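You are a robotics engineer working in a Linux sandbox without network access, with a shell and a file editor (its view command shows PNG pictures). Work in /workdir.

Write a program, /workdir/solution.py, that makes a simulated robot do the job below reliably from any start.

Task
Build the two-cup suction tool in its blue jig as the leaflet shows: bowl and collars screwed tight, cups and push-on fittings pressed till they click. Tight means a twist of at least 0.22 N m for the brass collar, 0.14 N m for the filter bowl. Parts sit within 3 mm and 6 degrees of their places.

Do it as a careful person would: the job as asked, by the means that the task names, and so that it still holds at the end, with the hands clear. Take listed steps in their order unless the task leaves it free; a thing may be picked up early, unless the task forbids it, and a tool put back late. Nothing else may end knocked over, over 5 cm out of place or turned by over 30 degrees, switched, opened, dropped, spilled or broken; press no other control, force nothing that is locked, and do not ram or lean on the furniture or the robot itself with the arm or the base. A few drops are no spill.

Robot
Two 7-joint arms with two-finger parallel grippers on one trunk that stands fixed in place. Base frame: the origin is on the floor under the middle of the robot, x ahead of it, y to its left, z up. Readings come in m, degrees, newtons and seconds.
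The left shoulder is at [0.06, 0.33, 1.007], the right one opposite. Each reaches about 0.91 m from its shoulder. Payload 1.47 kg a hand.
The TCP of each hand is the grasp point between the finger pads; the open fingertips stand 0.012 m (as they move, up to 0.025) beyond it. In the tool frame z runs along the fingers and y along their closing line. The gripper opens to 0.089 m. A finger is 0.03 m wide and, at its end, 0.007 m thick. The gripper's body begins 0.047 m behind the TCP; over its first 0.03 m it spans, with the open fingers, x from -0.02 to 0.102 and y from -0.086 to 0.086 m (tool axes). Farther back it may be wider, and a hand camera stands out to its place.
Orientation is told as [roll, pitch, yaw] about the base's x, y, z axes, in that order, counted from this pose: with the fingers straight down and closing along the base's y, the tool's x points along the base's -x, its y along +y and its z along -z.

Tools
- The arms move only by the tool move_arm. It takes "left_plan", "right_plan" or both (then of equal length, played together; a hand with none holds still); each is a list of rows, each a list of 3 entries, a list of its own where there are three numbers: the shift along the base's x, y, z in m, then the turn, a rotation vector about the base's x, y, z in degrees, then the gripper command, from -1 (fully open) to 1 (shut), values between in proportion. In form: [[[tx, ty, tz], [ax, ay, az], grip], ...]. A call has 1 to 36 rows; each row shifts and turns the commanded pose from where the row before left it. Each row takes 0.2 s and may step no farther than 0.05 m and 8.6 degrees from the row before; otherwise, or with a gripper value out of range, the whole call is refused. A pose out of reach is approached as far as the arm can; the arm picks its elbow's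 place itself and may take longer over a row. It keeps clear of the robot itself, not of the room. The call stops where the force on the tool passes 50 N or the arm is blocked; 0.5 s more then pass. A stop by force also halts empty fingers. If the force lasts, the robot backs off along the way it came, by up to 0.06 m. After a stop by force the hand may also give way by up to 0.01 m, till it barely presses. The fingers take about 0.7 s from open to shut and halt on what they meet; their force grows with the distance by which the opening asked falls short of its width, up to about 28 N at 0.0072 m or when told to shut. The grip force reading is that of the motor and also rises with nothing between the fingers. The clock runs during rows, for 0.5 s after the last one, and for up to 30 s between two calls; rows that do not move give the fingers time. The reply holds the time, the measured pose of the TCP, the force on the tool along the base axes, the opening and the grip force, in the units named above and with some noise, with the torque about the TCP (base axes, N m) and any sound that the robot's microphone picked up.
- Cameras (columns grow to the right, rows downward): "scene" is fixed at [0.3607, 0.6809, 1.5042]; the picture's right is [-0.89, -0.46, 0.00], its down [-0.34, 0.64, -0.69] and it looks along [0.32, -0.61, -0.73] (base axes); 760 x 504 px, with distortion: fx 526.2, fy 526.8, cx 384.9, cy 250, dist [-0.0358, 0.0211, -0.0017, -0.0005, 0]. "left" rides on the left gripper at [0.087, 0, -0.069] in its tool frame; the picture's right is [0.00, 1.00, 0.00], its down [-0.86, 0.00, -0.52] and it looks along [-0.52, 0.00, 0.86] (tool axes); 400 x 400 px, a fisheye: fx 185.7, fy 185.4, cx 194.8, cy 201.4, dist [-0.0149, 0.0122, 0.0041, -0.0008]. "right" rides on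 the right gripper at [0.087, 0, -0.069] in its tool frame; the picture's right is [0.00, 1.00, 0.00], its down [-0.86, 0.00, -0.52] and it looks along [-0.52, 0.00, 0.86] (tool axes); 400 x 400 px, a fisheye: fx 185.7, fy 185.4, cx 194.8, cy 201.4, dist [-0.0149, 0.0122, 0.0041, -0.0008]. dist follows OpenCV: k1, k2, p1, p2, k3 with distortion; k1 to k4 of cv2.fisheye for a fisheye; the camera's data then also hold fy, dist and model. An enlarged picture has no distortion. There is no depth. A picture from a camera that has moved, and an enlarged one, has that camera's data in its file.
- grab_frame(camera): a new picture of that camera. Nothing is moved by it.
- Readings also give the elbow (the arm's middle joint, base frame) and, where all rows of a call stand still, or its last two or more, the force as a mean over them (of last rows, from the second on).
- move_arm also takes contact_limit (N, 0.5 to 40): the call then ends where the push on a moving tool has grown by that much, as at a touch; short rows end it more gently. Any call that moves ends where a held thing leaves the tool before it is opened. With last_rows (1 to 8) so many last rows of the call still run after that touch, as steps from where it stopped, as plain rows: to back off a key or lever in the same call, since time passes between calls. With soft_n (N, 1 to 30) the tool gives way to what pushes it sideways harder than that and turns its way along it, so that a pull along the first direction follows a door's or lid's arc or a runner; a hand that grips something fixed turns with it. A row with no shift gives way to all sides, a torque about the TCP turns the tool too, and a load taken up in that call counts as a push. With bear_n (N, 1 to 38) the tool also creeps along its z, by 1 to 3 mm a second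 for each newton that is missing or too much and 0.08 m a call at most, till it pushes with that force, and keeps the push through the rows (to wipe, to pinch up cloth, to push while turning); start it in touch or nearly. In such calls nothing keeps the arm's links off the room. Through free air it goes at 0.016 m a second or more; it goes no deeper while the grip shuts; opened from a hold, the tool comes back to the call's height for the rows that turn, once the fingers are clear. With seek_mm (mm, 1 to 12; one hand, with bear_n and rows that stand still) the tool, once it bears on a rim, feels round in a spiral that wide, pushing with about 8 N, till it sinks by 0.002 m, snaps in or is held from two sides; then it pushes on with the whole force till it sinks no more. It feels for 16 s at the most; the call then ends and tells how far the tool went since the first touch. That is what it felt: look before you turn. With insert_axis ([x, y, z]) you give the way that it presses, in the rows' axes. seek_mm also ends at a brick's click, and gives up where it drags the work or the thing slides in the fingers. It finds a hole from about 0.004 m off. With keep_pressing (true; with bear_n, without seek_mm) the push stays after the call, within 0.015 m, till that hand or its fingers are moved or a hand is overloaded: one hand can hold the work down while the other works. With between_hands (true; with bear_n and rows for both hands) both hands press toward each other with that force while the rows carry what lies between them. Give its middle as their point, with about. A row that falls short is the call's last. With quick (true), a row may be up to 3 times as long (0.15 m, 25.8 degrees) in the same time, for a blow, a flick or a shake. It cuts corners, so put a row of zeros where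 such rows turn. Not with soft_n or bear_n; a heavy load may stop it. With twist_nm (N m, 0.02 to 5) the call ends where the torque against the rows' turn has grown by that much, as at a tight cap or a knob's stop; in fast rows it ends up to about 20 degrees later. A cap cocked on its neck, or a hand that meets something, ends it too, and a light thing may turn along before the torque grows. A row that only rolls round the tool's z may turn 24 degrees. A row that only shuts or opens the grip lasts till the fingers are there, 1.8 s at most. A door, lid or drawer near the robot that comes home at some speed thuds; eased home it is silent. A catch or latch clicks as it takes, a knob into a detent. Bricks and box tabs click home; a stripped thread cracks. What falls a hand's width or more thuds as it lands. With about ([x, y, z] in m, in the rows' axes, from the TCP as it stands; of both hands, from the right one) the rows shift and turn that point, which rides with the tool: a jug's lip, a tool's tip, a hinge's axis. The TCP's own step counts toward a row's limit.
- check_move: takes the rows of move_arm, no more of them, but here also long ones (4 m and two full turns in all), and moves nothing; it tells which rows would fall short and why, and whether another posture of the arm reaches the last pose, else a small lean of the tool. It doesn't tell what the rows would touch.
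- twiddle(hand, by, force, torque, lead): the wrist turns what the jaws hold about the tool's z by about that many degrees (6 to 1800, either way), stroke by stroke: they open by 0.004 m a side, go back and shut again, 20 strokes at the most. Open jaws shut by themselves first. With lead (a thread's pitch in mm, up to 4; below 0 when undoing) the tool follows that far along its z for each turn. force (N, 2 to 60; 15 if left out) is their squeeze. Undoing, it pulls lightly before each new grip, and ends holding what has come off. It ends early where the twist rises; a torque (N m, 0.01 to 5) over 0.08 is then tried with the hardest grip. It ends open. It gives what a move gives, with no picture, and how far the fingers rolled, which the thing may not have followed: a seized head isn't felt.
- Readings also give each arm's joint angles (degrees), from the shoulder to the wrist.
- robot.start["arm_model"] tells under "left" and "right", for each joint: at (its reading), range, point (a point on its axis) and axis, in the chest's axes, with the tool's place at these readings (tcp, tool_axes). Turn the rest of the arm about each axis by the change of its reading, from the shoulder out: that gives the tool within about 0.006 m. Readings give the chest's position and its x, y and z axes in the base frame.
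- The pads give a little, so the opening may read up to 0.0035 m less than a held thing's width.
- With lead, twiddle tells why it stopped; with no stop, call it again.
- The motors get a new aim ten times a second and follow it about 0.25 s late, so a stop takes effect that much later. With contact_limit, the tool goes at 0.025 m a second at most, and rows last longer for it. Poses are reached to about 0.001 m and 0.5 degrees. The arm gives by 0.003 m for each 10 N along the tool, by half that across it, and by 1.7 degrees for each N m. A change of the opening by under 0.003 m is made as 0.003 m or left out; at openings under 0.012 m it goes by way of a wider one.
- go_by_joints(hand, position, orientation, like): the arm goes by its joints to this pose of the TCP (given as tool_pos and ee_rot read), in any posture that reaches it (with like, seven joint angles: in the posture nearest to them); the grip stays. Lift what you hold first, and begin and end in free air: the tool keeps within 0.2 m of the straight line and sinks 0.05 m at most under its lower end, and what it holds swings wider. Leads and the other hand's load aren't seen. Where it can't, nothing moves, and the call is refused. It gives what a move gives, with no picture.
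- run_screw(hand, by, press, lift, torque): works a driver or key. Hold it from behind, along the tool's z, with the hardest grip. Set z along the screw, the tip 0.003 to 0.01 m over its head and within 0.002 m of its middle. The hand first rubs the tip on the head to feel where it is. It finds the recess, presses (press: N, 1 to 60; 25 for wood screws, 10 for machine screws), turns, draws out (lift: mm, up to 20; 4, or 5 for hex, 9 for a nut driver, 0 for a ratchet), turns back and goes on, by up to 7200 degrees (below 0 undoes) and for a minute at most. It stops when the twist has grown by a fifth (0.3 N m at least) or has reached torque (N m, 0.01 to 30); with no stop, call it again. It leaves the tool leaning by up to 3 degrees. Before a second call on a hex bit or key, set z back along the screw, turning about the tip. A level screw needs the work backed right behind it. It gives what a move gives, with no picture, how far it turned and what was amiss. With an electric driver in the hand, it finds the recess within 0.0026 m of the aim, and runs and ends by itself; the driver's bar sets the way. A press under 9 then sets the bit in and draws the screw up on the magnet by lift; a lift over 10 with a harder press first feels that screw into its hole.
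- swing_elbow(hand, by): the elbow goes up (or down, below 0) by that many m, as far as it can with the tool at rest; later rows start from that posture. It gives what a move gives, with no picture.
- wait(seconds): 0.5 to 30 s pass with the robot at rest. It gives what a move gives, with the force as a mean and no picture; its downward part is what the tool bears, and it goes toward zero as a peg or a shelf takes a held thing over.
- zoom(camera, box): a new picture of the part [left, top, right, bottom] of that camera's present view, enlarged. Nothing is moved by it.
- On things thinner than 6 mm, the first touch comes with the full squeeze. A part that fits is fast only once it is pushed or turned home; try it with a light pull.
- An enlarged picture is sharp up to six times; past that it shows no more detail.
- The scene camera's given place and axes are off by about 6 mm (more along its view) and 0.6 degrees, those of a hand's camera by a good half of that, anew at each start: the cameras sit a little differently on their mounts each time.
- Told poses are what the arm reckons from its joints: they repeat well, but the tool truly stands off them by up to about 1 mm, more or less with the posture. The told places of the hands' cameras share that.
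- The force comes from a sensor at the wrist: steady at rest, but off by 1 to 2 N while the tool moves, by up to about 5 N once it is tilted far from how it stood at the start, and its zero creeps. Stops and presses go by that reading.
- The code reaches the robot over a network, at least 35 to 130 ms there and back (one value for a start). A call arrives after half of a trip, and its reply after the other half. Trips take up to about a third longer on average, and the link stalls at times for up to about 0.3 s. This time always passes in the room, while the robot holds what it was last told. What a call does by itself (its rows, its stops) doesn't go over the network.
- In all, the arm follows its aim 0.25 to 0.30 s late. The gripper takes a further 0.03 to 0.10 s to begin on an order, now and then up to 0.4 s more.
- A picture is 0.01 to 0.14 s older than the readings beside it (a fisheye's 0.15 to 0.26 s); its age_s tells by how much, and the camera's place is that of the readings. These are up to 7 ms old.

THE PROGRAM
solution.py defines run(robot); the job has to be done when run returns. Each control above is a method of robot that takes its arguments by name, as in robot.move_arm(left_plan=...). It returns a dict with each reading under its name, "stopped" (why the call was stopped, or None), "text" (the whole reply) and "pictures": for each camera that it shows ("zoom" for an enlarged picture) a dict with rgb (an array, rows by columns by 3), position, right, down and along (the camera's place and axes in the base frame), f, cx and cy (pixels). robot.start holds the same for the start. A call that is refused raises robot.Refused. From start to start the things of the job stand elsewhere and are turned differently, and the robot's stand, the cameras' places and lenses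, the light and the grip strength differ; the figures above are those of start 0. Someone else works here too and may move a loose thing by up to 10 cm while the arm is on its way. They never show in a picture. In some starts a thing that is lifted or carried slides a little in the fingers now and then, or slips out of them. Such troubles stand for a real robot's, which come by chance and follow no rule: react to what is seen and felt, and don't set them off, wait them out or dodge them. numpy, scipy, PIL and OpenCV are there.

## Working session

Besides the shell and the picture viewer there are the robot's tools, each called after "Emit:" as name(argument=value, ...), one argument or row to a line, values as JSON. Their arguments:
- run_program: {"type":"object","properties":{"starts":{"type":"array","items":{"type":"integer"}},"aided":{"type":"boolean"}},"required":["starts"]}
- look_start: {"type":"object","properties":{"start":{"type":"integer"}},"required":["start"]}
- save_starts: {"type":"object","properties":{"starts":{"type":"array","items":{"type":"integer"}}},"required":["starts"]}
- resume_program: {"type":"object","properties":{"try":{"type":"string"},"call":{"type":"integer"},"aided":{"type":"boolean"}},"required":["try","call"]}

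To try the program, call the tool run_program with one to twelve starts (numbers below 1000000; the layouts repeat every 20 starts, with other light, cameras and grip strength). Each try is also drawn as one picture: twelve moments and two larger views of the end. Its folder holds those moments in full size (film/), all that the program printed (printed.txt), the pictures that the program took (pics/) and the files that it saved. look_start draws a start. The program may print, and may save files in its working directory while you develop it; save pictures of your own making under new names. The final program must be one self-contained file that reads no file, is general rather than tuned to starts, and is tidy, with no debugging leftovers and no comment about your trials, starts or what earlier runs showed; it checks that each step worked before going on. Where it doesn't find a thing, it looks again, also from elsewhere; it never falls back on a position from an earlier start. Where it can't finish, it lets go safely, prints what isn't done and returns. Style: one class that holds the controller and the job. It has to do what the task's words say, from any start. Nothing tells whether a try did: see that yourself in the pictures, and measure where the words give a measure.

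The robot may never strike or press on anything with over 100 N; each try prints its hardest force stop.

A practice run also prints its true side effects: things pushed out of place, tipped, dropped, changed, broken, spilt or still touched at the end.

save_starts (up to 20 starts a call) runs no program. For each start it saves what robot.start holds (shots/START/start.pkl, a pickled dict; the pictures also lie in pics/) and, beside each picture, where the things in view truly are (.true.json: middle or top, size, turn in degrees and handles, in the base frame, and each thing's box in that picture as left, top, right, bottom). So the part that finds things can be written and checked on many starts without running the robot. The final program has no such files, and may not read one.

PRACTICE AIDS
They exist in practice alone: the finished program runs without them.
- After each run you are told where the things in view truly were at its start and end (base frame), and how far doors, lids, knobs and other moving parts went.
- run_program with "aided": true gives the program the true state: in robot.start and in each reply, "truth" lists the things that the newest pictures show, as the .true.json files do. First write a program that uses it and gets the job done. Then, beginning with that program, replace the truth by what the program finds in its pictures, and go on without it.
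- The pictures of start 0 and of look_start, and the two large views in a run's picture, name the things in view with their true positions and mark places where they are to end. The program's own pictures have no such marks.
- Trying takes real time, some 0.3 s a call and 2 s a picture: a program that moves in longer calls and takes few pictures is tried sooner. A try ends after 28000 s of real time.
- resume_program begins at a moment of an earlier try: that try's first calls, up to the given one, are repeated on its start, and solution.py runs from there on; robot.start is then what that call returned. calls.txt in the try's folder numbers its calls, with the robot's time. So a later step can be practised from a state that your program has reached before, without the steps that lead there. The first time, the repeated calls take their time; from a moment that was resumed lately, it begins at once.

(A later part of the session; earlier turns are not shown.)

```bash
cd /workdir/dev/src && wc -l *.py && cat p0_head.py p0b_kinds.py p1_motion.py
```

```text
  227 p0_head.py
  182 p0b_kinds.py
  287 p1_motion.py
  102 p2_vision.py
   50 p3_look.py
   85 p4_find.py
  145 p5_parts.py
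  191 p6_plan.py
  277 p7_act.py
  137 p8_job.py
   17 x_collect.py
   13 x_e1.py
   56 x_log.py
   13 x_res.py
    8 x_run.py
 1790 total
"""Builds the two-cup suction tool in its jig, step by step as the leaflet shows.

A pose is (x, y, z, yaw, tilt): the TCP, the heading of the hand and its lean about the closing
line, in m and degrees. A body is a part, the jig or the leaflet: a kind, a position and axes.
"""
import re
from copy import copy
from functools import lru_cache
from itertools import combinations, product
from types import SimpleNamespace as Record

import cv2
import numpy as np
from scipy.optimize import least_squares
from scipy.spatial.transform import Rotation

MM = 0.001
UP = np.array([0.0, 0.0, 1.0])
HANDS = ("left", "right")
OPEN = 0.089
CAMERA_AT = np.array([0.087, 0.0, -0.069])
CAMERA_AXES = np.array([[0, 1, 0], [-0.8555, 0, -0.5178], [-0.5178, 0, 0.8555]]).T
UPRIGHT_ARM = [0, 0, 0, 90, 0, 70, 0]
CORNERS = np.array(list(product((-1.0, 1.0), repeat=3)))
RINGS = np.array([[np.cos(a), np.sin(a), z] for a in np.arange(24) * np.pi / 12 for z in (-1, 1)])


def turn(vector):
    """The matrix of a rotation vector in degrees."""
    return Rotation.from_rotvec(vector, degrees=True).as_matrix()


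def attitude(poses):
    """The tool's axes at one pose or many."""
    yaw, tilt = np.radians(poses[..., 3]), np.radians(poses[..., 4])
    cy, sy, ct, st = np.cos(yaw), np.sin(yaw), np.cos(tilt), np.sin(tilt)
    rows = [[-cy * ct, -sy, -cy * st], [-sy * ct, cy, -sy * st], [st, 0 * st, -ct]]
    return np.moveaxis(np.array(rows), (0, 1), (-2, -1))


def heading(vector):
    return np.degrees(np.arctan2(vector[..., 1], vector[..., 0]))


def unit(vectors):
    return vectors / (np.linalg.norm(vectors, axis=-1, keepdims=True) + 1e-12)


def wrap(angle):
    return (angle + 180) % 360 - 180


def raised(pose, height):
    return pose + np.array([0, 0, height, 0, 0])


def between(start, goal, pace=0.04, swing=7.5):
    """Evenly spaced poses after start, up to goal."""
    step = goal - start
    count = int(np.ceil(max(np.linalg.norm(step[:3]) / pace, np.hypot(*step[3:]) / swing, 1)))
    return start + np.arange(1, count + 1)[:, None] / count * step


def box(xs, ys, zs, paint=None, axes=np.eye(3), origin=(0, 0, 0)):
    """A solid from its extents in mm."""
    low, high = np.sort(np.array([xs, ys, zs], float)).T * MM
    return Record(centre=np.array(origin) * MM + axes @ (low + high) / 2, axes=axes,
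                  half=(high - low) / 2, round=False, paint=paint)


def drum(radius, zs, paint=None, x=0, y=0):
    """An upright cylinder, in mm."""
    solid = box((x - radius, x + radius), (y - radius, y + radius), zs, paint)
    solid.round = True
    return solid


def placed(solids, position, axes, margin=0.0):
    """The solids of a body, moved to its place and grown by a margin."""
    return [Record(centre=position + axes @ s.centre, axes=axes @ s.axes, half=s.half + margin,
                   round=s.round, paint=s.paint) for s in solids]


def distance(points, solid):
    """Signed distances of points from a solid."""
    local = (points - solid.centre) @ solid.axes
    if solid.round:
        over = np.stack([np.hypot(local[:, 0], local[:, 1]) - solid.half[0],
                         np.abs(local[:, 2]) - solid.half[2]], 1)
    else:
        over = np.abs(local) - solid.half
    return np.linalg.norm(np.maximum(over, 0), axis=1) + np.minimum(over.max(1), 0)


def skin(solid, spacing):
    """Points on the surface of a solid, its edges included."""
    counts = np.ceil(2 * solid.half / spacing).astype(int) + 1
    grid = np.stack(np.meshgrid(*(np.linspace(-1, 1, n) for n in counts)), -1).reshape(-1, 3)
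    grid = grid[np.abs(grid).max(1) > 0.999]
    if solid.round:
        flat = grid[:, :2]
        flat *= (np.abs(flat).max(1) / np.maximum(np.hypot(*flat.T), 1e-9))[:, None]
    return solid.centre + (grid * solid.half) @ solid.axes.T


def fingertip(width):
    """How far the fingertips stand beyond the TCP at an opening."""
    return np.sqrt(0.055 ** 2 - (width / 2 - 0.009) ** 2) - 0.030


def hand_solids(width):
    """Fingers, links, body and camera of a hand, in the tool's axes."""
    half, tip = width / 2 / MM, fingertip(width) / MM
    knuckle = np.array([54 + 0.74 * half, np.interp(half, (0, 27, 45), (-41, -55, -72))])
    solids = [box((-27, 27), (-52, 52), (-82, -47)), box((-35, 35), (-52, 52), (-135, -82)),
              box((-58, -33), (-15, 15), (-120, -83)),
              box((-14, 14), (-14, 14), (-27, 0), axes=turn([0, -31, 0]), origin=(84, 0, -73)),
              box((-60, 0), (-6, 6), (-6, 6), axes=turn([0, -33, 0]), origin=(82, 0, -90))]
    for side in (-1, 1):
        solids.append(box((-15.5, 15.5), side * np.array([half, half + 7]), (tip - 11, tip)))
        solids.append(box((-15.5, 15.5), side * np.array([half, half + 14]), (tip - 40, tip - 11)))
        solids.append(box((-15, 15), side * np.array([half, half + 18]), (-50, tip - 40)))
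        for start in (np.array([half + 18, tip - 45]), np.array([50, knuckle[1] - 22])):
            span = (knuckle - start) * (side, 1)
            axes = turn([np.degrees(np.arctan2(span[1], span[0])), 0, 0])
            inward = side * (-10 if span[1] < 0 else 10)
            solids.append(box((-8, 8), (0, np.hypot(*span)), (0, inward), axes=axes,
                              origin=(0, side * start[0], start[1])))
    return solids


@lru_cache(maxsize=None)
def hand_points(millimetres):
    """Points on the outside of a hand at an opening."""
    return np.vstack([skin(solid, 0.007 if solid.centre[2] > -0.09 else 0.014)
                      for solid in hand_solids(millimetres * MM)])


def hidden(points, eye, solids):
    """Which points lie behind or inside any of the solids, seen from the eye."""
    result = np.zeros(len(points), bool)
    for solid in solids:
        half = solid.half - 0.3 * MM
        if half.min() <= 0:
            continue
        start, ray = (eye - solid.centre) @ solid.axes, (points - eye) @ solid.axes + 1e-12
        ends = np.sort([(-half - start) / ray, (half - start) / ray], 0)
        enter, leave = ends[0].max(1), ends[1].min(1)
        if solid.round:
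            a, b = (ray[:, :2] ** 2).sum(1), ray[:, :2] @ start[:2]
            square = b ** 2 - a * (start[:2] @ start[:2] - half[0] ** 2)
            root = np.sqrt(np.maximum(square, 0))
            enter, leave = np.maximum(enter, (-b - root) / a), np.minimum(leave, (-b + root) / a)
        result |= (enter < leave) & (enter < 1) & (leave > 0)
    return result


def contours(solid, eye, spacing):
    """Points on the edges and the outline of a solid, and the edges' directions there."""
    half, points, ways, lines = solid.half, [], [], []
    if solid.round:
        angles = np.linspace(0, 2 * np.pi, max(12, int(2 * np.pi * half[0] / spacing)), endpoint=False)
        ring = np.stack([np.cos(angles), np.sin(angles), 0 * angles], 1)
        for level in {-half[2], half[2]}:
            points.append(ring * half[0] + level * UP)
            ways.append(np.cross(UP, ring))
        local = (eye - solid.centre) @ solid.axes
        spread = np.arccos(min(half[0] / np.hypot(*local[:2]), 1))
        for angle in np.arctan2(local[1], local[0]) + np.array([-spread, spread]):
            lines.append((half[0] * np.array([np.cos(angle), np.sin(angle), 0]), 2))
    else:
        lines = [(np.roll([0, a, b], axis) * half, axis) for axis in range(3) for a in (-1, 1) for b in (-1, 1)]
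    for middle, axis in lines:
        count = int(2 * half[axis] / spacing)
        way = np.tile(np.eye(3)[axis], (count, 1))
        points.append(middle + way * ((np.arange(count)[:, None] + 0.5) / max(count, 1) * 2 - 1) * half[axis])
        ways.append(way)
    return solid.centre + np.vstack(points) @ solid.axes.T, np.vstack(ways) @ solid.axes.T


def pixels(view, points):
    local = (points - view.position) @ view.axes
    return view.f * local[..., :2] / np.maximum(local[..., 2:], 0.01) + view.middle


def sample(image, places):
    """The image's values at pixel places of any shape."""
    flat = places.reshape(-1, 2).astype(np.float32)
    padded = np.vstack([flat, np.zeros((512 - len(flat) % 512, 2), np.float32)]).reshape(-1, 512, 2)
    values = cv2.remap(image, padded, None, cv2.INTER_LINEAR, borderMode=cv2.BORDER_REPLICATE)
    return values.reshape(-1, *image.shape[2:])[:len(flat)].reshape(*places.shape[:-1], *image.shape[2:])


def moved(points, change, pivot, axes=np.eye(3)):
    """Points after a shift (mm) and a turn (degrees) about a pivot, both told in the given axes."""
    return (points - pivot) @ turn(axes @ change[3:6]).T + pivot + axes @ change[:3] * MM


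def shifted(body, change, pivot, axes=np.eye(3)):
    """A body after the same kind of change."""
    return Record(kind=body.kind, position=moved(body.position, change, pivot, axes),
                  axes=turn(axes @ change[3:6]) @ body.axes)


def grid(half, step, dimensions):
    return np.array(list(product(np.arange(-half, half + step / 2, step), repeat=dimensions)))


def on_level(view, places, level):
    """The points at a height that pixel places show."""
    rays = np.concatenate([(places - view.middle) / view.f, np.ones_like(places[..., :1])], -1) @ view.axes.T
    return view.position + rays * ((level - view.position[2]) / np.minimum(rays[..., 2:], -1e-3))


def silhouette(view, solid):
    """The corners, in pixels, of the convex outline of a solid."""
    corners = (RINGS if solid.round else CORNERS) * solid.half @ solid.axes.T + solid.centre
    return cv2.convexHull(pixels(view, corners).astype(np.float32))[:, 0]


def cover(view, solids):
    """A mask of the pixels that solids take up."""
    mask = np.zeros(view.image.shape[:2], np.uint8)
    for solid in solids:
        if ((solid.centre - view.position) @ view.axes[:, 2]) > 0:
            cv2.fillConvexPoly(mask, np.round(16 * silhouette(view, solid)).astype(np.int32), 1, shift=4)
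    return mask > 0


def stack(paint, radius, low, high, below=0.0, above=0.0, x=0, y=0):
    """A cylinder with chamfers at its lower and upper ends, in mm."""
    solids, middle = [drum(radius, (low + below, high - above), paint, x, y)], (low + high) / 2
    if below:
        solids.append(drum(radius - below, (low, middle), paint, x, y))
    if above:
        solids.append(drum(radius - above, (middle, high), paint, x, y))
    return solids


def bore(radius, *levels, x=0):
    """The rims of a hole."""
    return [drum(radius, (level, level), "hole", x) for level in levels]


def part(look, hull, **traits):
    """A kind of part: how it looks, the room that it takes and how it is handled."""
    height = max(solid.centre[2] + solid.half[2] for solid in hull)
    return Record(**{"look": look, "hull": hull, "height": height, "girth": 2 * hull[0].half[:2],
                     "round": hull[0].round, "either_way": False, "mark": look[0].paint, "squeeze": 0.01, **traits})


def tube(paint, radius, height, chamfer, hole, **traits):
    """A kind of part that is the same at both ends."""
    look = stack(paint, radius, 0, height, chamfer, chamfer) + bore(hole, 0, height)
    return part(look, [drum(radius, (0, height))], either_way=True, **traits)


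BAR = ([box((-20, 20), (-147, 147), (-9.2, -0.8), "black"), drum(17.9, (0, 1.5), "steel", y=60)]
       + stack("steel", 13.3, 1.5, 9, 0, 0.8, y=60) + stack("steel", 4, 9, 23, 0, 1.2, y=60)
       + stack("brass", 5, 0, 10.5, 0, 1.5)
       + [s for x in (-10, 10) for s in stack("brass", 3, 0, 10.3, 0, 1.2, x, -60)]
       + [s for y in (-125, 125) for s in stack("steel", 5, 0, 78.5, y=y) + stack("steel", 4, 78.5, 91, 0, 1.2, y=y)])
STAND = [box((-44, 44), (-169, 169), (-66, -60), "steel"), drum(31.5, (-52, -44), "steel"), drum(18, (-44, -10), "black")]
STAND += [box((-26.5, 26.5), (126 * side, 154 * side), (-60, -1), "blue") for side in (-1, 1)]
SCREWS = [drum(4, (-60, -56), x=x, y=y) for x in (-36, 36) for y in (-161, 161)]
KINDS = {
    "jig": Record(look=BAR, hull=BAR + STAND + SCREWS),
    "filter": tube("cream", 9, 30, 0, 4.2),
    "bush": tube("white", 13, 16, 0, 5.2),
    "spring": tube("green", 9.8, 24, 0, 6),
    "sleeve": tube("black", 12, 26, 0, 5.5),
    "collar": tube("brass", 20.3, 12, 0, 5.8),
    "bowl": part([drum(17.2, (0, 12), "dark")] + stack("clear", 17, 12, 44, 0, 3) + bore(15.2, 0), [drum(17.5, (0, 44))]),
    "sensor": part([drum(12, (0, 10), "steel")] + stack("yellow", 12, 10, 36, 0, 2) + bore(5, 0), [drum(12, (0, 36))], mark="yellow"),
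    "silencer": part([drum(9, (0, 8.3), "brass")] + stack("orange", 9, 8.3, 28, 0, 3) + bore(4, 0), [drum(9, (0, 28))], mark="orange"),
    "ejector": part([box((-19, 19), (-13, 13), (0, 26), "blue"), drum(4, (26, 35), "brass")],
                    [box((-19, 19), (-13, 13), (0, 26)), drum(4, (26, 35))]),
    "cup": part([drum(27, (7, 8), "red"), drum(22, (0, 23.5), "red"), drum(27, (23, 24), "red"),
                 drum(18, (16.5, 16.5), "inner"), drum(4, (15.5, 15.5), "inner")] + bore(4, 0), [drum(27, (0, 24))], squeeze=0.006),
}
SHEET = [box((-1, 1), (-210, 210), (0, 297), axes=turn([0, lean, 0]), origin=(x, 0, 0)) for x, lean in ((0, 30), (297, -30))]
KINDS["leaflet"] = Record(hull=SHEET + [box((0, 297), (-210, 210), (0, 1))])
COUNTS = {"filter": 1, "bowl": 1, "sensor": 1, "ejector": 1, "silencer": 1, "bush": 2, "spring": 2, "sleeve": 2, "collar": 2, "cup": 2}


def step(kind, along, entry, rest, seat, tips=None, twist=None, run=None):
    """A part's place along the bar, and the heights of its foot: at the pin's tip, let down, and home.

    A push fit is pressed with the fingertips so far apart; a thread runs for about so many
    degrees and is tightened to a twist in N m.
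    """
    return Record(kind=kind, along=along * MM, entry=entry * MM, rest=rest * MM, seat=seat * MM,
                  tips=None if tips is None else tips * MM, twist=twist, run=run, foot=None, done=False)


def leaflet_steps():
    """The leaflet's steps in their order, each with the places that it fills."""
    steps = [[step("filter", 60, 23, 9, 9)], [step("bowl", 60, 39, 7, 1.5, twist=0.19, run=1070)],
             [step("sensor", 0, 10.5, 1.2, 0, tips=0)], [step("ejector", -60, 10.3, 1.2, 0, tips=13)],
             [step("silencer", -60, 35, 27.2, 26, tips=0)]]
    stems = [("bush", 0, 0, {}), ("spring", 16, 16, {}), ("sleeve", 40, 40, {}),
             ("collar", 75.2, 66, {"twist": 0.29, "run": 2250}), ("cup", 79.2, 78, {"tips": 44})]
    return steps + [[step(kind, y, 91, rest, seat, **how) for y in (125, -125)] for kind, rest, seat, how in stems]


TILTS = (0, 10, 20, 30, 40, -15, -30)
TIPPING_TILTS = (45, 55, 60, -45, -35, -30)
PECKS = [np.zeros(3)] + [far * turn([0, 0, angle])[0] for far, count in ((0.0018, 6), (0.0036, 9))
                         for angle in np.arange(count) * 360 / count]
STIFFNESS = np.array([6700, 6700, 3300])
< truncated lines 328-424 >
...d - tip * sine) * ahead + (low - height / 2 + PAD * sine + tip * cosine) * UP
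    return Record(pose=pose, width=width, tipping=tipping, held=in_hand(body, pose[:3], attitude(pose)),
                  normal=(-side * ahead if tipping else UP) @ body.axes)


class Builder:
    """Drives both arms and their cameras through the job."""

    def __init__(self, robot):
        self.robot = robot
        self.now = robot.start
        self.clicked = False
        self.last_seen = None
        self.arms = {hand: self.describe_arm(hand) for hand in HANDS}
        self.table = Record(z=0.74, front=0.3, sides=(-0.54, 0.8))
        self.jig = None
        self.leaflet = None
        self.loose = []
        self.steps = leaflet_steps()

    # ---- arms: readings and plain moves

    def describe_arm(self, hand):
        model, chest = self.robot.start["arm_model"][hand], np.array(self.now["chest position"])
        axes = np.array(model["axis"], float)
        points = np.array(model["point"]) + chest
        side = np.sign(points[0, 1])
        return Record(zero=np.radians(model["at"]), limits=np.radians(model["range"]).T,
                      points=points, axes=axes / np.linalg.norm(axes, axis=1)[:, None],
                      tcp=np.array(model["tcp"]) + chest, tool=np.array(model["tool_axes"]).T,
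                      shoulder=points[0], rest=np.array([0.36, side * 0.39, 1.08, 180, 0]),
                      parked=False, yaw=180.0, opening=OPEN, load=None, move=None, lens=None,
                      eye=np.zeros(6), tare=np.zeros((2, 3)))

    def call(self, control, **arguments):
        reply = getattr(self.robot, control)(**arguments)
        if "left_tool_pos" in reply:
            self.now = reply
            self.clicked |= bool(re.search("heard:.*(snap|click)", reply["text"]))
        return reply

    def tool(self, hand):
        """The measured position and axes of the tool."""
        axes = Rotation.from_euler("xyz", self.now[hand + "_ee_rot"], degrees=True).as_matrix()
        return np.array(self.now[hand + "_tool_pos"]), axes * (-1, 1, -1)

    def pose(self, hand):
        """The measured pose, its yaw counted on from the last one asked for."""
        position, axes = self.tool(hand)
        yaw = self.arms[hand].yaw + wrap(heading(axes[:, 1]) - 90 - self.arms[hand].yaw)
        return np.array([*position, yaw, np.degrees(np.arctan2(axes[2, 0], -axes[2, 2]))])

    def joints(self, hand):
        return np.radians(self.now[hand + "_joint angles"])

    def width(self, hand):
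        return self.now[hand + "_width"]

    def tare(self, hand):
        """Takes what the wrist of the resting hand reads as nothing."""
        self.arms[hand].tare = np.zeros((2, 3))
        self.arms[hand].tare = self.felt(hand, 0.5) @ self.tool(hand)[1]

    def felt(self, hand, seconds=0.0):
        """Force and torque on the tool, after a wait."""
        if seconds:
            self.call("wait", seconds=seconds)
        return np.array([self.now[hand + "_force"], self.now[hand + "_moment"]]) - self.arms[hand].tare @ self.tool(hand)[1].T

    def play(self, hand, rows, **limits):
        """Plays rows of a shift and a turn; tells whether all of them ran."""
        command = 1 - 2 * self.arms[hand].opening / OPEN
        rows = [[[float(v) for v in shift], [float(v) for v in spin], float(command)]
                for shift, spin in rows]
        self.arms[hand].parked = False
        for first in range(0, len(rows), 36):
            if self.call("move_arm", **{hand + "_plan": rows[first:first + 36]}, **limits)["stopped"]:
                return False
        return True

    def rows(self, hand, poses):
        position, axes = self.tool(hand)
        places = np.vstack([position, poses[:, :3]])
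        frames = np.concatenate([axes[None], attitude(poses)])
        spins = Rotation.from_matrix(frames[1:] @ frames[:-1].transpose(0, 2, 1))
        return list(zip(np.diff(places, axis=0), spins.as_rotvec(degrees=True)))

    def move(self, hand, poses, settle=1, **limits):
        """Runs the tool through poses, one a row; tells whether it got to the last."""
        rows = self.rows(hand, poses) + [(np.zeros(3), np.zeros(3))] * settle
        done = self.play(hand, rows, **limits)
        if done:
            self.arms[hand].yaw = poses[-1, 3]
        else:
            nearest = np.abs(wrap(poses[:, 3] - self.pose(hand)[3])).argmin()
            self.arms[hand].yaw = poses[nearest, 3]
        return done

    def line(self, hand, goal, pace=0.04, **limits):
        return self.move(hand, between(self.pose(hand), goal, pace), **limits)

    def shift(self, hand, vector, pace=0.04, **limits):
        """Shifts the commanded pose, so that a push in force stays."""
        count = int(np.ceil(max(np.linalg.norm(vector) / pace, 1)))
        return self.play(hand, [(np.array(vector) / count, np.zeros(3))] * count, **limits)

    def grip(self, hand, opening):
        self.arms[hand].opening = float(np.clip(opening, 0, OPEN))
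        self.shift(hand, np.zeros(3))

    # ---- arms: kinematics, clearance and travel

    def forward(self, hand, joints):
        """Tool position, tool axes, Jacobian and joint places for rows of joint angles."""
        arm = self.arms[hand]
        frame, offset = np.tile(np.eye(3), (len(joints), 1, 1)), np.zeros((len(joints), 3))
        spins = Rotation.from_rotvec(((joints - arm.zero)[..., None] * arm.axes).reshape(-1, 3))
        spins = spins.as_matrix().reshape(-1, 7, 3, 3)
        axes, places = np.empty((2, len(joints), 7, 3))
        for i in range(7):
            axes[:, i], places[:, i] = frame @ arm.axes[i], frame @ arm.points[i] + offset
            frame = frame @ spins[:, i]
            offset = places[:, i] - frame @ arm.points[i]
        position = frame @ arm.tcp + offset
        jacobian = np.concatenate([np.cross(axes, position[:, None] - places), 0.3 * axes], 2)
        return position, frame @ arm.tool, jacobian.transpose(0, 2, 1), places

    def nearer(self, hand, joints, poses, straighten=0.0):
        """One least-norm step of the joints toward poses, and the miss before it."""
        position, axes, jacobian, _ = self.forward(hand, joints)
        spin = Rotation.from_matrix(attitude(poses) @ axes.transpose(0, 2, 1)).as_rotvec()
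        miss = np.hstack([poses[:, :3] - position, 0.3 * spin])
        bias = -straighten * joints * (0, 0, 1, 0, 0, 0, 0)
        wanted = miss[..., None] - jacobian @ bias[..., None]
        gram = jacobian @ jacobian.transpose(0, 2, 1) + 1e-4 * np.eye(6)
        step = bias + (jacobian.transpose(0, 2, 1) @ np.linalg.solve(gram, wanted))[..., 0]
        step /= np.maximum(np.abs(step).max(1, keepdims=True) / 0.6, 1)
        return joints + step, np.linalg.norm(miss, axis=1)

    def solve(self, hand, poses):
        """Elbow-up joint angles for poses, and their strain: infinite where out of reach."""
        joints = np.tile(np.radians(UPRIGHT_ARM), (len(poses), 1))
        position = self.forward(hand, joints[:1])[0][0]
        start = np.array([*position, 180, 0])
        for share in np.minimum(np.arange(1, 13) / 8, 1):
            joints, miss = self.nearer(hand, joints, start + share * (poses - start), 0.3)
        degrees = np.degrees(joints)
        strain = (np.maximum(70 - degrees[:, 3], 0) / 25) ** 2 + (degrees[:, 2] / 50) ** 2
        strain += (degrees[:, 4] / 100) ** 2 + (np.maximum(np.abs(degrees[:, 6]) - 130, 0) / 40) ** 2
        return joints, np.where((miss < 0.002) & self.sound(hand, joints, 0.14), strain, np.inf)

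    def follow(self, hand, joints, poses):
        """The joint angles that the arm takes through poses, or None if it cannot."""
        joints, path = joints[None], []
        for pose in poses:
            for _ in range(6):
                joints, miss = self.nearer(hand, joints, pose[None])
                if miss[0] < 0.003:
                    break
            if miss[0] > 0.003 or (path and np.abs(joints[0] - path[-1]).max() > 0.7):
                return None
            path.append(joints[0])
        return np.array(path) if self.sound(hand, np.array(path), 0.04).all() else None

    def sound(self, hand, joints, spare):
        """Whether postures keep off the joints' limits and the arm's links off the room."""
        low, high = self.arms[hand].limits
        good = ((joints > low + spare) & (joints < high - spare)).all(1)
        good &= joints[:, 3] > np.radians(35) + spare
        position, axes, _, places = self.forward(hand, joints)
        elbow, wrist, along = places[:, 3], places[:, 4], axes[..., 2]
        balls = [(elbow, 0.1), ((elbow + wrist) / 2, 0.08), (wrist, 0.085),
                 (position - 0.25 * along, 0.055), (position - 0.17 * along, 0.05)]
        solids = self.obstacles()
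        for centre, radius in balls:
            good &= centre[:, 2] - radius > self.table.z + 0.01
            good &= centre[:, 1] - radius > self.table.sides[0]
            good &= self.gap(centre[:, None], solids, radius + 0.01) > radius
        return good

    def obstacles(self, without=()):
        """The solids of all that is known to stand on the table, with margins."""
        if self.jig is None:
            return [box((300, 1300), (-900, 900), (700, 930)), box((820, 1300), (-900, 900), (700, 1040))]
        bodies = [(self.jig, 0.0015), (self.leaflet, 0.01)]
        bodies += [(part, 0.0015) for part in self.mounted(without)] + [(part, 0.002) for part in self.loose]
        return [solid for body, margin in bodies if body and not any(body is other for other in without)
                for solid in solids_of(body, margin=margin)]

    def on_bar(self, site, foot):
        """The part of a site with its foot at a height above the bar."""
        return Record(kind=site.kind, position=self.jig.position + self.jig.axes @ (0, site.along, foot), axes=self.jig.axes)

    def mounted(self, without=()):
        return [self.on_bar(site, site.foot) for sites in self.steps for site in sites
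                if site.foot is not None and not any(site is other for other in without)]

    @staticmethod
    def gap(clouds, solids, far):
        """The least distance from each cloud of points to any solid, up to far."""
        least = np.full(len(clouds), far, float)
        points = clouds.reshape(-1, 3)
        low, high = points.min(0), points.max(0)
        for solid in solids:
            reach = np.abs(solid.axes) @ solid.half + far
            if (solid.centre + reach < low).any() or (solid.centre - reach > high).any():
                continue
            near = np.flatnonzero(points[:, 2] < solid.centre[2] + reach[2])
            near = near[(np.abs(points[near, :2] - solid.centre[:2]) < reach[:2]).all(1)]
            if len(near):
                np.minimum.at(least, near // clouds.shape[1], distance(points[near], solid))
        return least

    def clearance(self, poses, points, without=(), far=0.015):
        """How far points that ride with the tool stay from the things on the table."""
        clouds = poses[:, None, :3] + points @ attitude(poses).transpose(0, 2, 1)
        return np.minimum(self.gap(clouds, self.obstacles(without), far), clouds[..., 2].min(1) - self.table.z)

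    def outline(self, hand):
        """Points on the hand and on what it holds."""
        points, load = hand_points(round(self.width(hand) / MM)), self.arms[hand].load
        return points if load is None else np.vstack([points, self.cargo(load)])

    @staticmethod
    def cargo(body):
        return np.vstack([skin(s, 0.007) for s in solids_of(body)])

    def ways(self, hand, start, goal):
        """Lists of corner poses from start to goal, the plainest first."""
        shoulder = self.arms[hand].shoulder

        def drawn_in(pose, level):
            arm = pose[:2] - shoulder[:2]
            x, y = shoulder[:2] + arm * min(1, 0.55 / np.linalg.norm(arm))
            return np.array([max(x, self.table.front + 0.1) if self.arms[hand].load else x, y, level, pose[3], 0])

        lowest = max(start[2], goal[2])
        levels = [lowest] + [z for z in self.table.z + np.array([0.13, 0.23, 0.27, 0.34]) if z > lowest]
        for level in levels:
            over_start, over_goal = raised(start, level - start[2]), raised(goal, level - goal[2])
            inner = [drawn_in(start, level), drawn_in(goal, level)]
            yield [over_start, over_goal, goal]
            yield [over_start, drawn_in((start + goal) / 2, level), over_goal, goal]
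            yield [over_start, *inner, over_goal, goal]
            yield [*inner, goal]

    def routes(self, hand, joints, start, goal, points):
        """The clear ways from start to goal, as rows of poses with the joint angles at the end."""
        margin = min(0.012, self.clearance(np.array([start, goal]), points).min() - MM)
        for corners in self.ways(hand, start, goal):
            legs = [(a, b) for a, b in zip([start] + corners, corners) if np.abs(a - b).max() > 1e-4]
            legs = legs or [(start, goal)]
            if all(self.clearance(between(a, b, 0.015, 6), points).min() >= margin for a, b in legs):
                poses = np.vstack([np.vstack([between(a, b), b]) for a, b in legs])
                path = self.follow(hand, joints, poses)
                if path is not None:
                    yield poses, path[-1]

    def in_reach(self, hand, poses):
        """Asks the robot whether it would get through poses."""
        stride = -(-len(poses) // 36)
        rows = self.rows(hand, poses[::-stride][::-1])
        plan = [[shift.tolist(), spin.tolist(), 0] for shift, spin in rows]
        return "fall short" not in self.robot.check_move(**{hand + "_plan": plan})["text"]

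    def travel(self, hand, goal, must=True):
        """Takes a hand through free air to a pose, with the other hand out of its way."""
        if goal is not self.arms[hand].rest:
            self.park(HANDS[1 - HANDS.index(hand)])
        for poses, _ in self.routes(hand, self.joints(hand), self.pose(hand), goal, self.outline(hand)):
            if self.in_reach(hand, poses):
                if self.move(hand, poses, settle=2):
                    return True
                raise RuntimeError(f"the {hand} arm was stopped on its way: {self.now['stopped']}")
        if must:
            raise RuntimeError(f"the {hand} arm has no clear way")
        return False

    def park(self, hand):
        """Brings an arm to its rest pose, elbow up."""
        arm = self.arms[hand]
        if arm.parked:
            return
        if self.pose(hand)[2] < self.table.z + 0.29 or self.pose(hand)[0] > 0.65:
            self.travel(hand, arm.rest)
        posture = self.solve(hand, arm.rest[None])[0][0]
        if np.abs(self.joints(hand) - posture).max() > 0.2:
            self.call("go_by_joints", hand=hand, position=arm.rest[:3].tolist(),
                      orientation=[0, 0, 180], like=np.degrees(posture).tolist())
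        arm.yaw, arm.parked = 180.0, True
```

```bash
cd /workdir/dev/src && cat p2_vision.py p3_look.py p4_find.py
```

```text
    # ---- cameras: pictures and the fitting of edges

    def view(self, hand, picture):
        """A picture with its camera's corrected place, ready for measuring."""
        image = cv2.GaussianBlur(picture["rgb"].astype(np.float32), (0, 0), 0.7)
        told = np.array([picture["right"], picture["down"], picture["along"]]).T
        view = Record(hand=hand, image=image / np.median(image), f=picture["f"], told=(picture["position"], told),
                      middle=np.array([picture["cx"], picture["cy"]]), tool=self.tool(hand),
                      fingers=placed(hand_solids(self.width(hand))[5:] + hand_solids(0)[:1], *self.tool(hand), 1.5 * MM))
        return self.corrected(view, self.arms[hand].eye)

    @staticmethod
    def corrected(view, eye):
        position, axes = view.told
        view.position, view.axes = position + axes @ eye[:3] * MM, axes @ turn(eye[3:])
        return view

    def zoom(self, hand, points):
        """An enlarged picture that holds the given points."""
        arm = self.arms[hand]
        arm.lens = arm.lens or self.robot.grab_frame(camera=hand)["pictures"][hand]
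        position, axes = self.tool(hand)
        local = (points - position - axes @ CAMERA_AT) @ axes @ CAMERA_AXES
        flat = np.clip(local[:, :2] / np.maximum(local[:, 2:], 0.02), -1.4, 1.4)
        middle, half = (flat.max(0) + flat.min(0)) / 2, max(np.ptp(flat, axis=0).max() / 2, 0.17)
        corners = middle + half * np.array([[[-1, -1], [-1, 1]], [[1, -1], [1, 1]]])
        radius = np.linalg.norm(corners, axis=2, keepdims=True) + 1e-9
        bent = corners / radius * np.arctan(radius) * arm.lens["f"] + (arm.lens["cx"], arm.lens["cy"])
        edges = bent[0, :, 0].max(), bent[:, 0, 1].max(), bent[1, :, 0].min(), bent[:, 1, 1].min()
        reply = self.robot.zoom(camera=hand, box=[int(round(v)) for v in np.clip(edges, 0, 400)])
        return self.view(hand, reply["pictures"]["zoom"])

    @staticmethod
    def edges(view, solids, others=()):
        """The points of the solids' edges that a view should show, with their normals in it."""
        scale = np.linalg.norm(solids[0].centre - view.position) / view.f
        spacing = max(4 * scale, 0.8 * MM)
        found = [contours(solid, view.position, spacing) for solid in solids]
        points, ways = np.vstack([f[0] for f in found]), np.vstack([f[1] for f in found])
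        open_to_view = np.repeat([s.paint == "inner" and unit(view.position - s.centre) @ s.axes[:, 2] > 0.65
                                  for s in solids], [len(f[0]) for f in found])
        places = pixels(view, points)
        along = pixels(view, points + 0.1 * MM * ways) - places
        keep = ((places > 6) & (places < np.array(view.image.shape[1::-1]) - 6)).all(1)
        keep &= open_to_view | ~hidden(points, view.position, solids)
        keep &= ~hidden(points, view.position, [*others, *view.fingers])
        return Record(view=view, points=points[keep], normals=unit(along[keep][:, ::-1] * (1, -1)),
                      length=keep.sum() * spacing / MM)

    @staticmethod
    def contrast(edge, places):
        """From 0 to 1: how clearly the picture changes across the edges, put at these places."""
        image, normals = edge.view.image, 1.5 * edge.normals
        across = np.linalg.norm(sample(image, places + normals) - sample(image, places - normals), axis=-1)
        normals = normals[:, ::-1] * (1, -1)
        along = np.linalg.norm(sample(image, places + normals) - sample(image, places - normals), axis=-1)
        excess = np.maximum(across - along, 0)
        return excess / (excess + 0.2)

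    @staticmethod
    def seek(edge, places, reach):
        """The offsets in pixels from places to the likeliest edges across them, and their weights."""
        steps = np.arange(-np.ceil(2 * reach + 2), np.ceil(2 * reach + 2) + 0.1, 0.5)
        lines = places[:, None] + steps[:, None] * edge.normals[:, None]
        aside = (edge.normals[:, ::-1] * (1, -1))[:, None]
        profile = sum(sample(edge.view.image, lines + side * aside) for side in (-1.5, 0, 1.5)) / 3
        slope = np.linalg.norm(profile[:, 4:] - profile[:, :-4], axis=2)
        left, mid, right = slope[:, :-2], slope[:, 1:-1], slope[:, 2:]
        merit = mid / (mid + 0.15) * ((mid >= left) & (mid > right)) * np.exp(-0.5 * (steps[3:-3] / reach) ** 2)
        index = np.arange(len(places)), merit.argmax(1)
        left, mid, right = left[index], mid[index], right[index]
        offsets = steps[3:-3][index[1]] + 0.25 * np.clip((right - left) / (2 * mid - left - right + 1e-9), -1, 1)
        return offsets, (mid / (mid + 0.15)) ** 2 * (merit[index] > 0.02)

    def fit(self, edges, where, spread, start=None, reaches=(4, 3, 2, 1.5, 1.5)):
        """The change that lays edges best onto their pictures, and the share that then lies on one.

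        where(edge, change) gives an edge's pixels; spread tells how far each unknown may well be off.
        """
        spread = np.array(spread, float)
        change = np.zeros(len(spread)) if start is None else np.array(start, float)
        free = np.flatnonzero(spread)
        for reach in reaches:
            places = [where(edge, change) for edge in edges]
            offsets, weights = map(np.concatenate, zip(*(self.seek(e, p, reach) for e, p in zip(edges, places))))
            slopes = np.array([np.concatenate([((where(e, change + nudge) - p) * e.normals).sum(1) / 0.01
                                               for e, p in zip(edges, places)])
                               for nudge in 0.01 * np.eye(len(spread))[free]]).T
            step = np.zeros(len(free))
            for _ in range(4):
                trust = weights / (1 + ((offsets - slopes @ step) / (0.5 * reach)) ** 2) ** 2
                normal = slopes.T @ (slopes * trust[:, None]) + np.diag(spread[free] ** -2)
                step = np.linalg.solve(normal, slopes.T @ (trust * offsets) - change[free] / spread[free] ** 2)
            change[free] += step
        share = np.mean((np.abs(offsets - slopes @ step) < 1.5) & (weights > 0.12)) if len(offsets) else 0.0
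        return change, share

    def search(self, edge, where, changes):
        """The one of many changes that brings edges onto the most contrast."""
        places = np.array([where(edge, change) for change in changes])
        return changes[self.contrast(edge, places).mean(1).argmax()]

    # ---- cameras: where to look from

    def viewpoints(self, hand, point, bearings, tilts, ranges, slants):
        """Poses from which a hand's camera looks at a point, each with its strain and line of sight.

        A bearing is a yaw counted from the arm's direction; a slant lies between fingers and sight.
        """
        bearing, tilt, far, slant = (a.ravel() for a in np.meshgrid(bearings, tilts, ranges, np.radians(slants)))
        poses = np.zeros((len(far), 5))
        poses[:, 3], poses[:, 4] = heading(point - self.arms[hand].shoulder) + bearing, tilt
        axes = attitude(poses)
        sight = np.cos(slant)[:, None] * axes[..., 2] - np.sin(slant)[:, None] * axes[..., 0]
        poses[:, :3] = point - far[:, None] * sight - axes @ CAMERA_AT
        return poses, self.solve(hand, poses)[1], sight

    def go_to_best(self, hand, poses, costs):
        """Travels to the cheapest pose that is clear and can be got to."""
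        tried = 0
        for index in np.argsort(costs)[:min(np.isfinite(costs).sum(), 60)]:
            if self.clearance(poses[index][None], self.outline(hand), far=0.03)[0] > 0.025:
                if self.travel(hand, poses[index], must=False):
                    return True
                tried += 1
                if tried == 4:
                    break
        return False

    def look_down(self, hand, point, height, bearings=(150, 180, 210)):
        """Brings a hand's camera as nearly above a point as it will go."""
        poses, strain, sight = self.viewpoints(hand, point, bearings, (10, 20, 30, 40), height, (10, 20))
        turning = np.abs(poses[:, 3] - self.pose(hand)[3]) / 400
        return self.go_to_best(hand, poses, strain + 6 * np.hypot(*sight[:, :2].T) ** 2 + turning)

    @staticmethod
    def square(point, half):
        return point + half * np.array([[1, 1, 0], [1, -1, 0], [-1, 1, 0], [-1, -1, 0]])

    def bar_views(self, hand):
        """Pictures of both halves of the bar from four sides."""
        views, jig = [], self.jig
        for bearings, lean in (((20, 35, 50), -20), ((100, 120, 140), 10), ((170, 190, 210), 35), ((310, 325, 340), -20)):
            poses, strain, _ = self.viewpoints(hand, jig.position, bearings, lean + np.arange(-15, 16, 5),
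                                               (0.26, 0.29, 0.33), (5, 15, 25))
            far = np.linalg.norm(poses[:, :3] - jig.position, axis=1)
            if self.go_to_best(hand, poses, strain + np.abs(poses[:, 4] - lean) / 20 + 10 * far):
                for side in (-1, 1):
                    ends = np.array([[x, y * side, z] for x, y, z in ((-30, 0, 0), (30, 0, 0), (-30, 158, 0), (30, 158, 0), (0, 135, 100))])
                    views.append(self.zoom(hand, jig.position + ends * MM @ jig.axes.T))
        return views

    # ---- finding the jig, the leaflet and the table's edge

    @staticmethod
    def plain_tints(view):
        """Brightness and two hues of each pixel against the picture's usual colour."""
        return (np.log((view.image / np.median(view.image, (0, 1)) + 0.1) / 1.1) @ HUES).astype(np.float32)

    def find_jig(self, view):
        """The jig, from the two blue blocks at the ends of its bar, or None."""
        tints, top = self.plain_tints(view), self.table.z + BAR_TOP
        blue = cv2.dilate((tints[..., 1] < -0.25).astype(np.uint8), np.ones((5, 5)))
        spots = on_level(view, cv2.connectedComponentsWithStats(blue)[3][1:], top)
        best, found = 0.45, None
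        for a, b in combinations(spots, 2):
            if not 0.24 < np.linalg.norm(a - b) < 0.33:
                continue
            jig = Record(kind="jig", position=(a + b) / 2, axes=turn([0, 0, heading(a - b) - 90]))
            edge = self.edges(view, placed(BAR[:1] + STAND, jig.position, jig.axes))

            def where(edge, change):
                return pixels(view, moved(edge.points, change, jig.position))

            changes = np.array([(x, y, 0, 0, 0, yaw) for x, y in grid(18, 3, 2) for yaw in range(-4, 5, 2)])
            change, share = self.fit([edge], where, [9, 9, 0, 0, 0, 3], self.search(edge, where, changes), (2, 1.5))
            if share > best:
                best, found = share, shifted(jig, change, jig.position)
        if found is not None:
            head = np.hstack([grid(0.008, 0.004, 2) + (0, 0.06), np.full((25, 1), 0.005)])
            near, far = (sample(tints, pixels(view, found.position + side * head @ found.axes.T))[:, 0].mean()
                         for side in (np.array([1, 1, 1]), np.array([-1, -1, 1])))
            found.axes = found.axes @ turn([0, 0, 0 if near > far else 180])
        return found

    def find_leaflet(self, view):
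        """The leaflet, from the outline of its bright front behind the jig, or None."""
        tints = cv2.GaussianBlur(self.plain_tints(view), (0, 0), 1)
        paper = tints[..., 0] + tints[..., 1]
        foot = [[(0, y, 6 * way) for y in range(-195, 200, 30)] for way in (1, -1)]
        sides = [[(0, side * (210 - 6 * way), z) for z in range(15, 200, 25) for side in (-1, 1)] for way in (1, -1)]
        rim = np.concatenate([foot, sides], 1) * MM @ SHEET[0].axes.T
        places = np.array(list(product(np.arange(0.05, 0.42, 0.007), np.arange(-0.35, 0.36, 0.009), [-BAR_TOP])))
        best, found = 0.06, None
        for yaw in range(-45, 46, 2):
            axes = turn([0, 0, yaw])
            values = sample(paper, pixels(view, (self.jig.position + places)[:, None, None] + rim @ axes.T))
            scores = np.clip(values[:, 0] - values[:, 1], -0.15, 0.15).mean(1)
            if scores.max() > best:
                best, found = scores.max(), Record(kind="leaflet", position=self.jig.position + places[scores.argmax()], axes=axes)
        return found

    def find_front(self, view):
        """Where the table ends toward the robot."""
        xs = self.jig.position[0] - np.arange(0.06, 0.45, 0.003)
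        ys = self.jig.position[1] + np.arange(-0.35, 0.35, 0.01)
        places = pixels(view, np.stack(np.broadcast_arrays(xs[:, None], ys, self.table.z), -1))
        seen = sample((~cover(view, view.fingers)).astype(np.float32), places) > 0.9
        seen &= ((places > 0) & (places < view.image.shape[1::-1])).all(2)
        grey = (np.abs(sample(self.plain_tints(view), places)) < (0.45, 0.12, 0.08)).all(2)
        ended = (grey & seen).sum(1) <= 0.4 * seen.sum(1)
        return xs[ended.argmax() if ended.any() else -1]

    def calibrate(self, hand, views):
        """Finds from views of the bar how a hand's camera sits and where the jig is for that arm."""
        jig, arm = self.jig, self.arms[hand]
        bar, stand = (placed(solids, jig.position, jig.axes) for solids in (BAR, STAND))
        edges = [self.edges(view, bar, stand) for view in views]
        for index, edge in enumerate(edges):
            places = pixels(edge.view, edge.points)
            shift = self.search(edge, lambda _, step: places + step, grid(26, 2, 2))
            edge.stance, edge.target = 12 + 3 * (index // 2), places + shift

        def where(edge, change):
            view = self.corrected(copy(edge.view), change[6:12])
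            return pixels(view, moved(edge.points, change, jig.position) + change[edge.stance:][:3] * MM)

        def misses(change):
            return np.concatenate([(where(e, change) - e.target).mean(0) for e in edges] + [change / (spread + 1e-3)])

        spread = np.array([5, 5, 0, 0, 0, 1] + [3, 3, 3, 0.4, 0.4, 0.4] + [0.5] * (3 * len(views) // 2))
        start = least_squares(misses, np.zeros(len(spread)), loss="soft_l1").x
        change, share = self.fit(edges, where, spread, start, (4, 3, 2, 2, 1.5))
        if share > 0.5:
            arm.eye, self.jig = change[6:12], shifted(jig, change, jig.position)
        return share > 0.5
```

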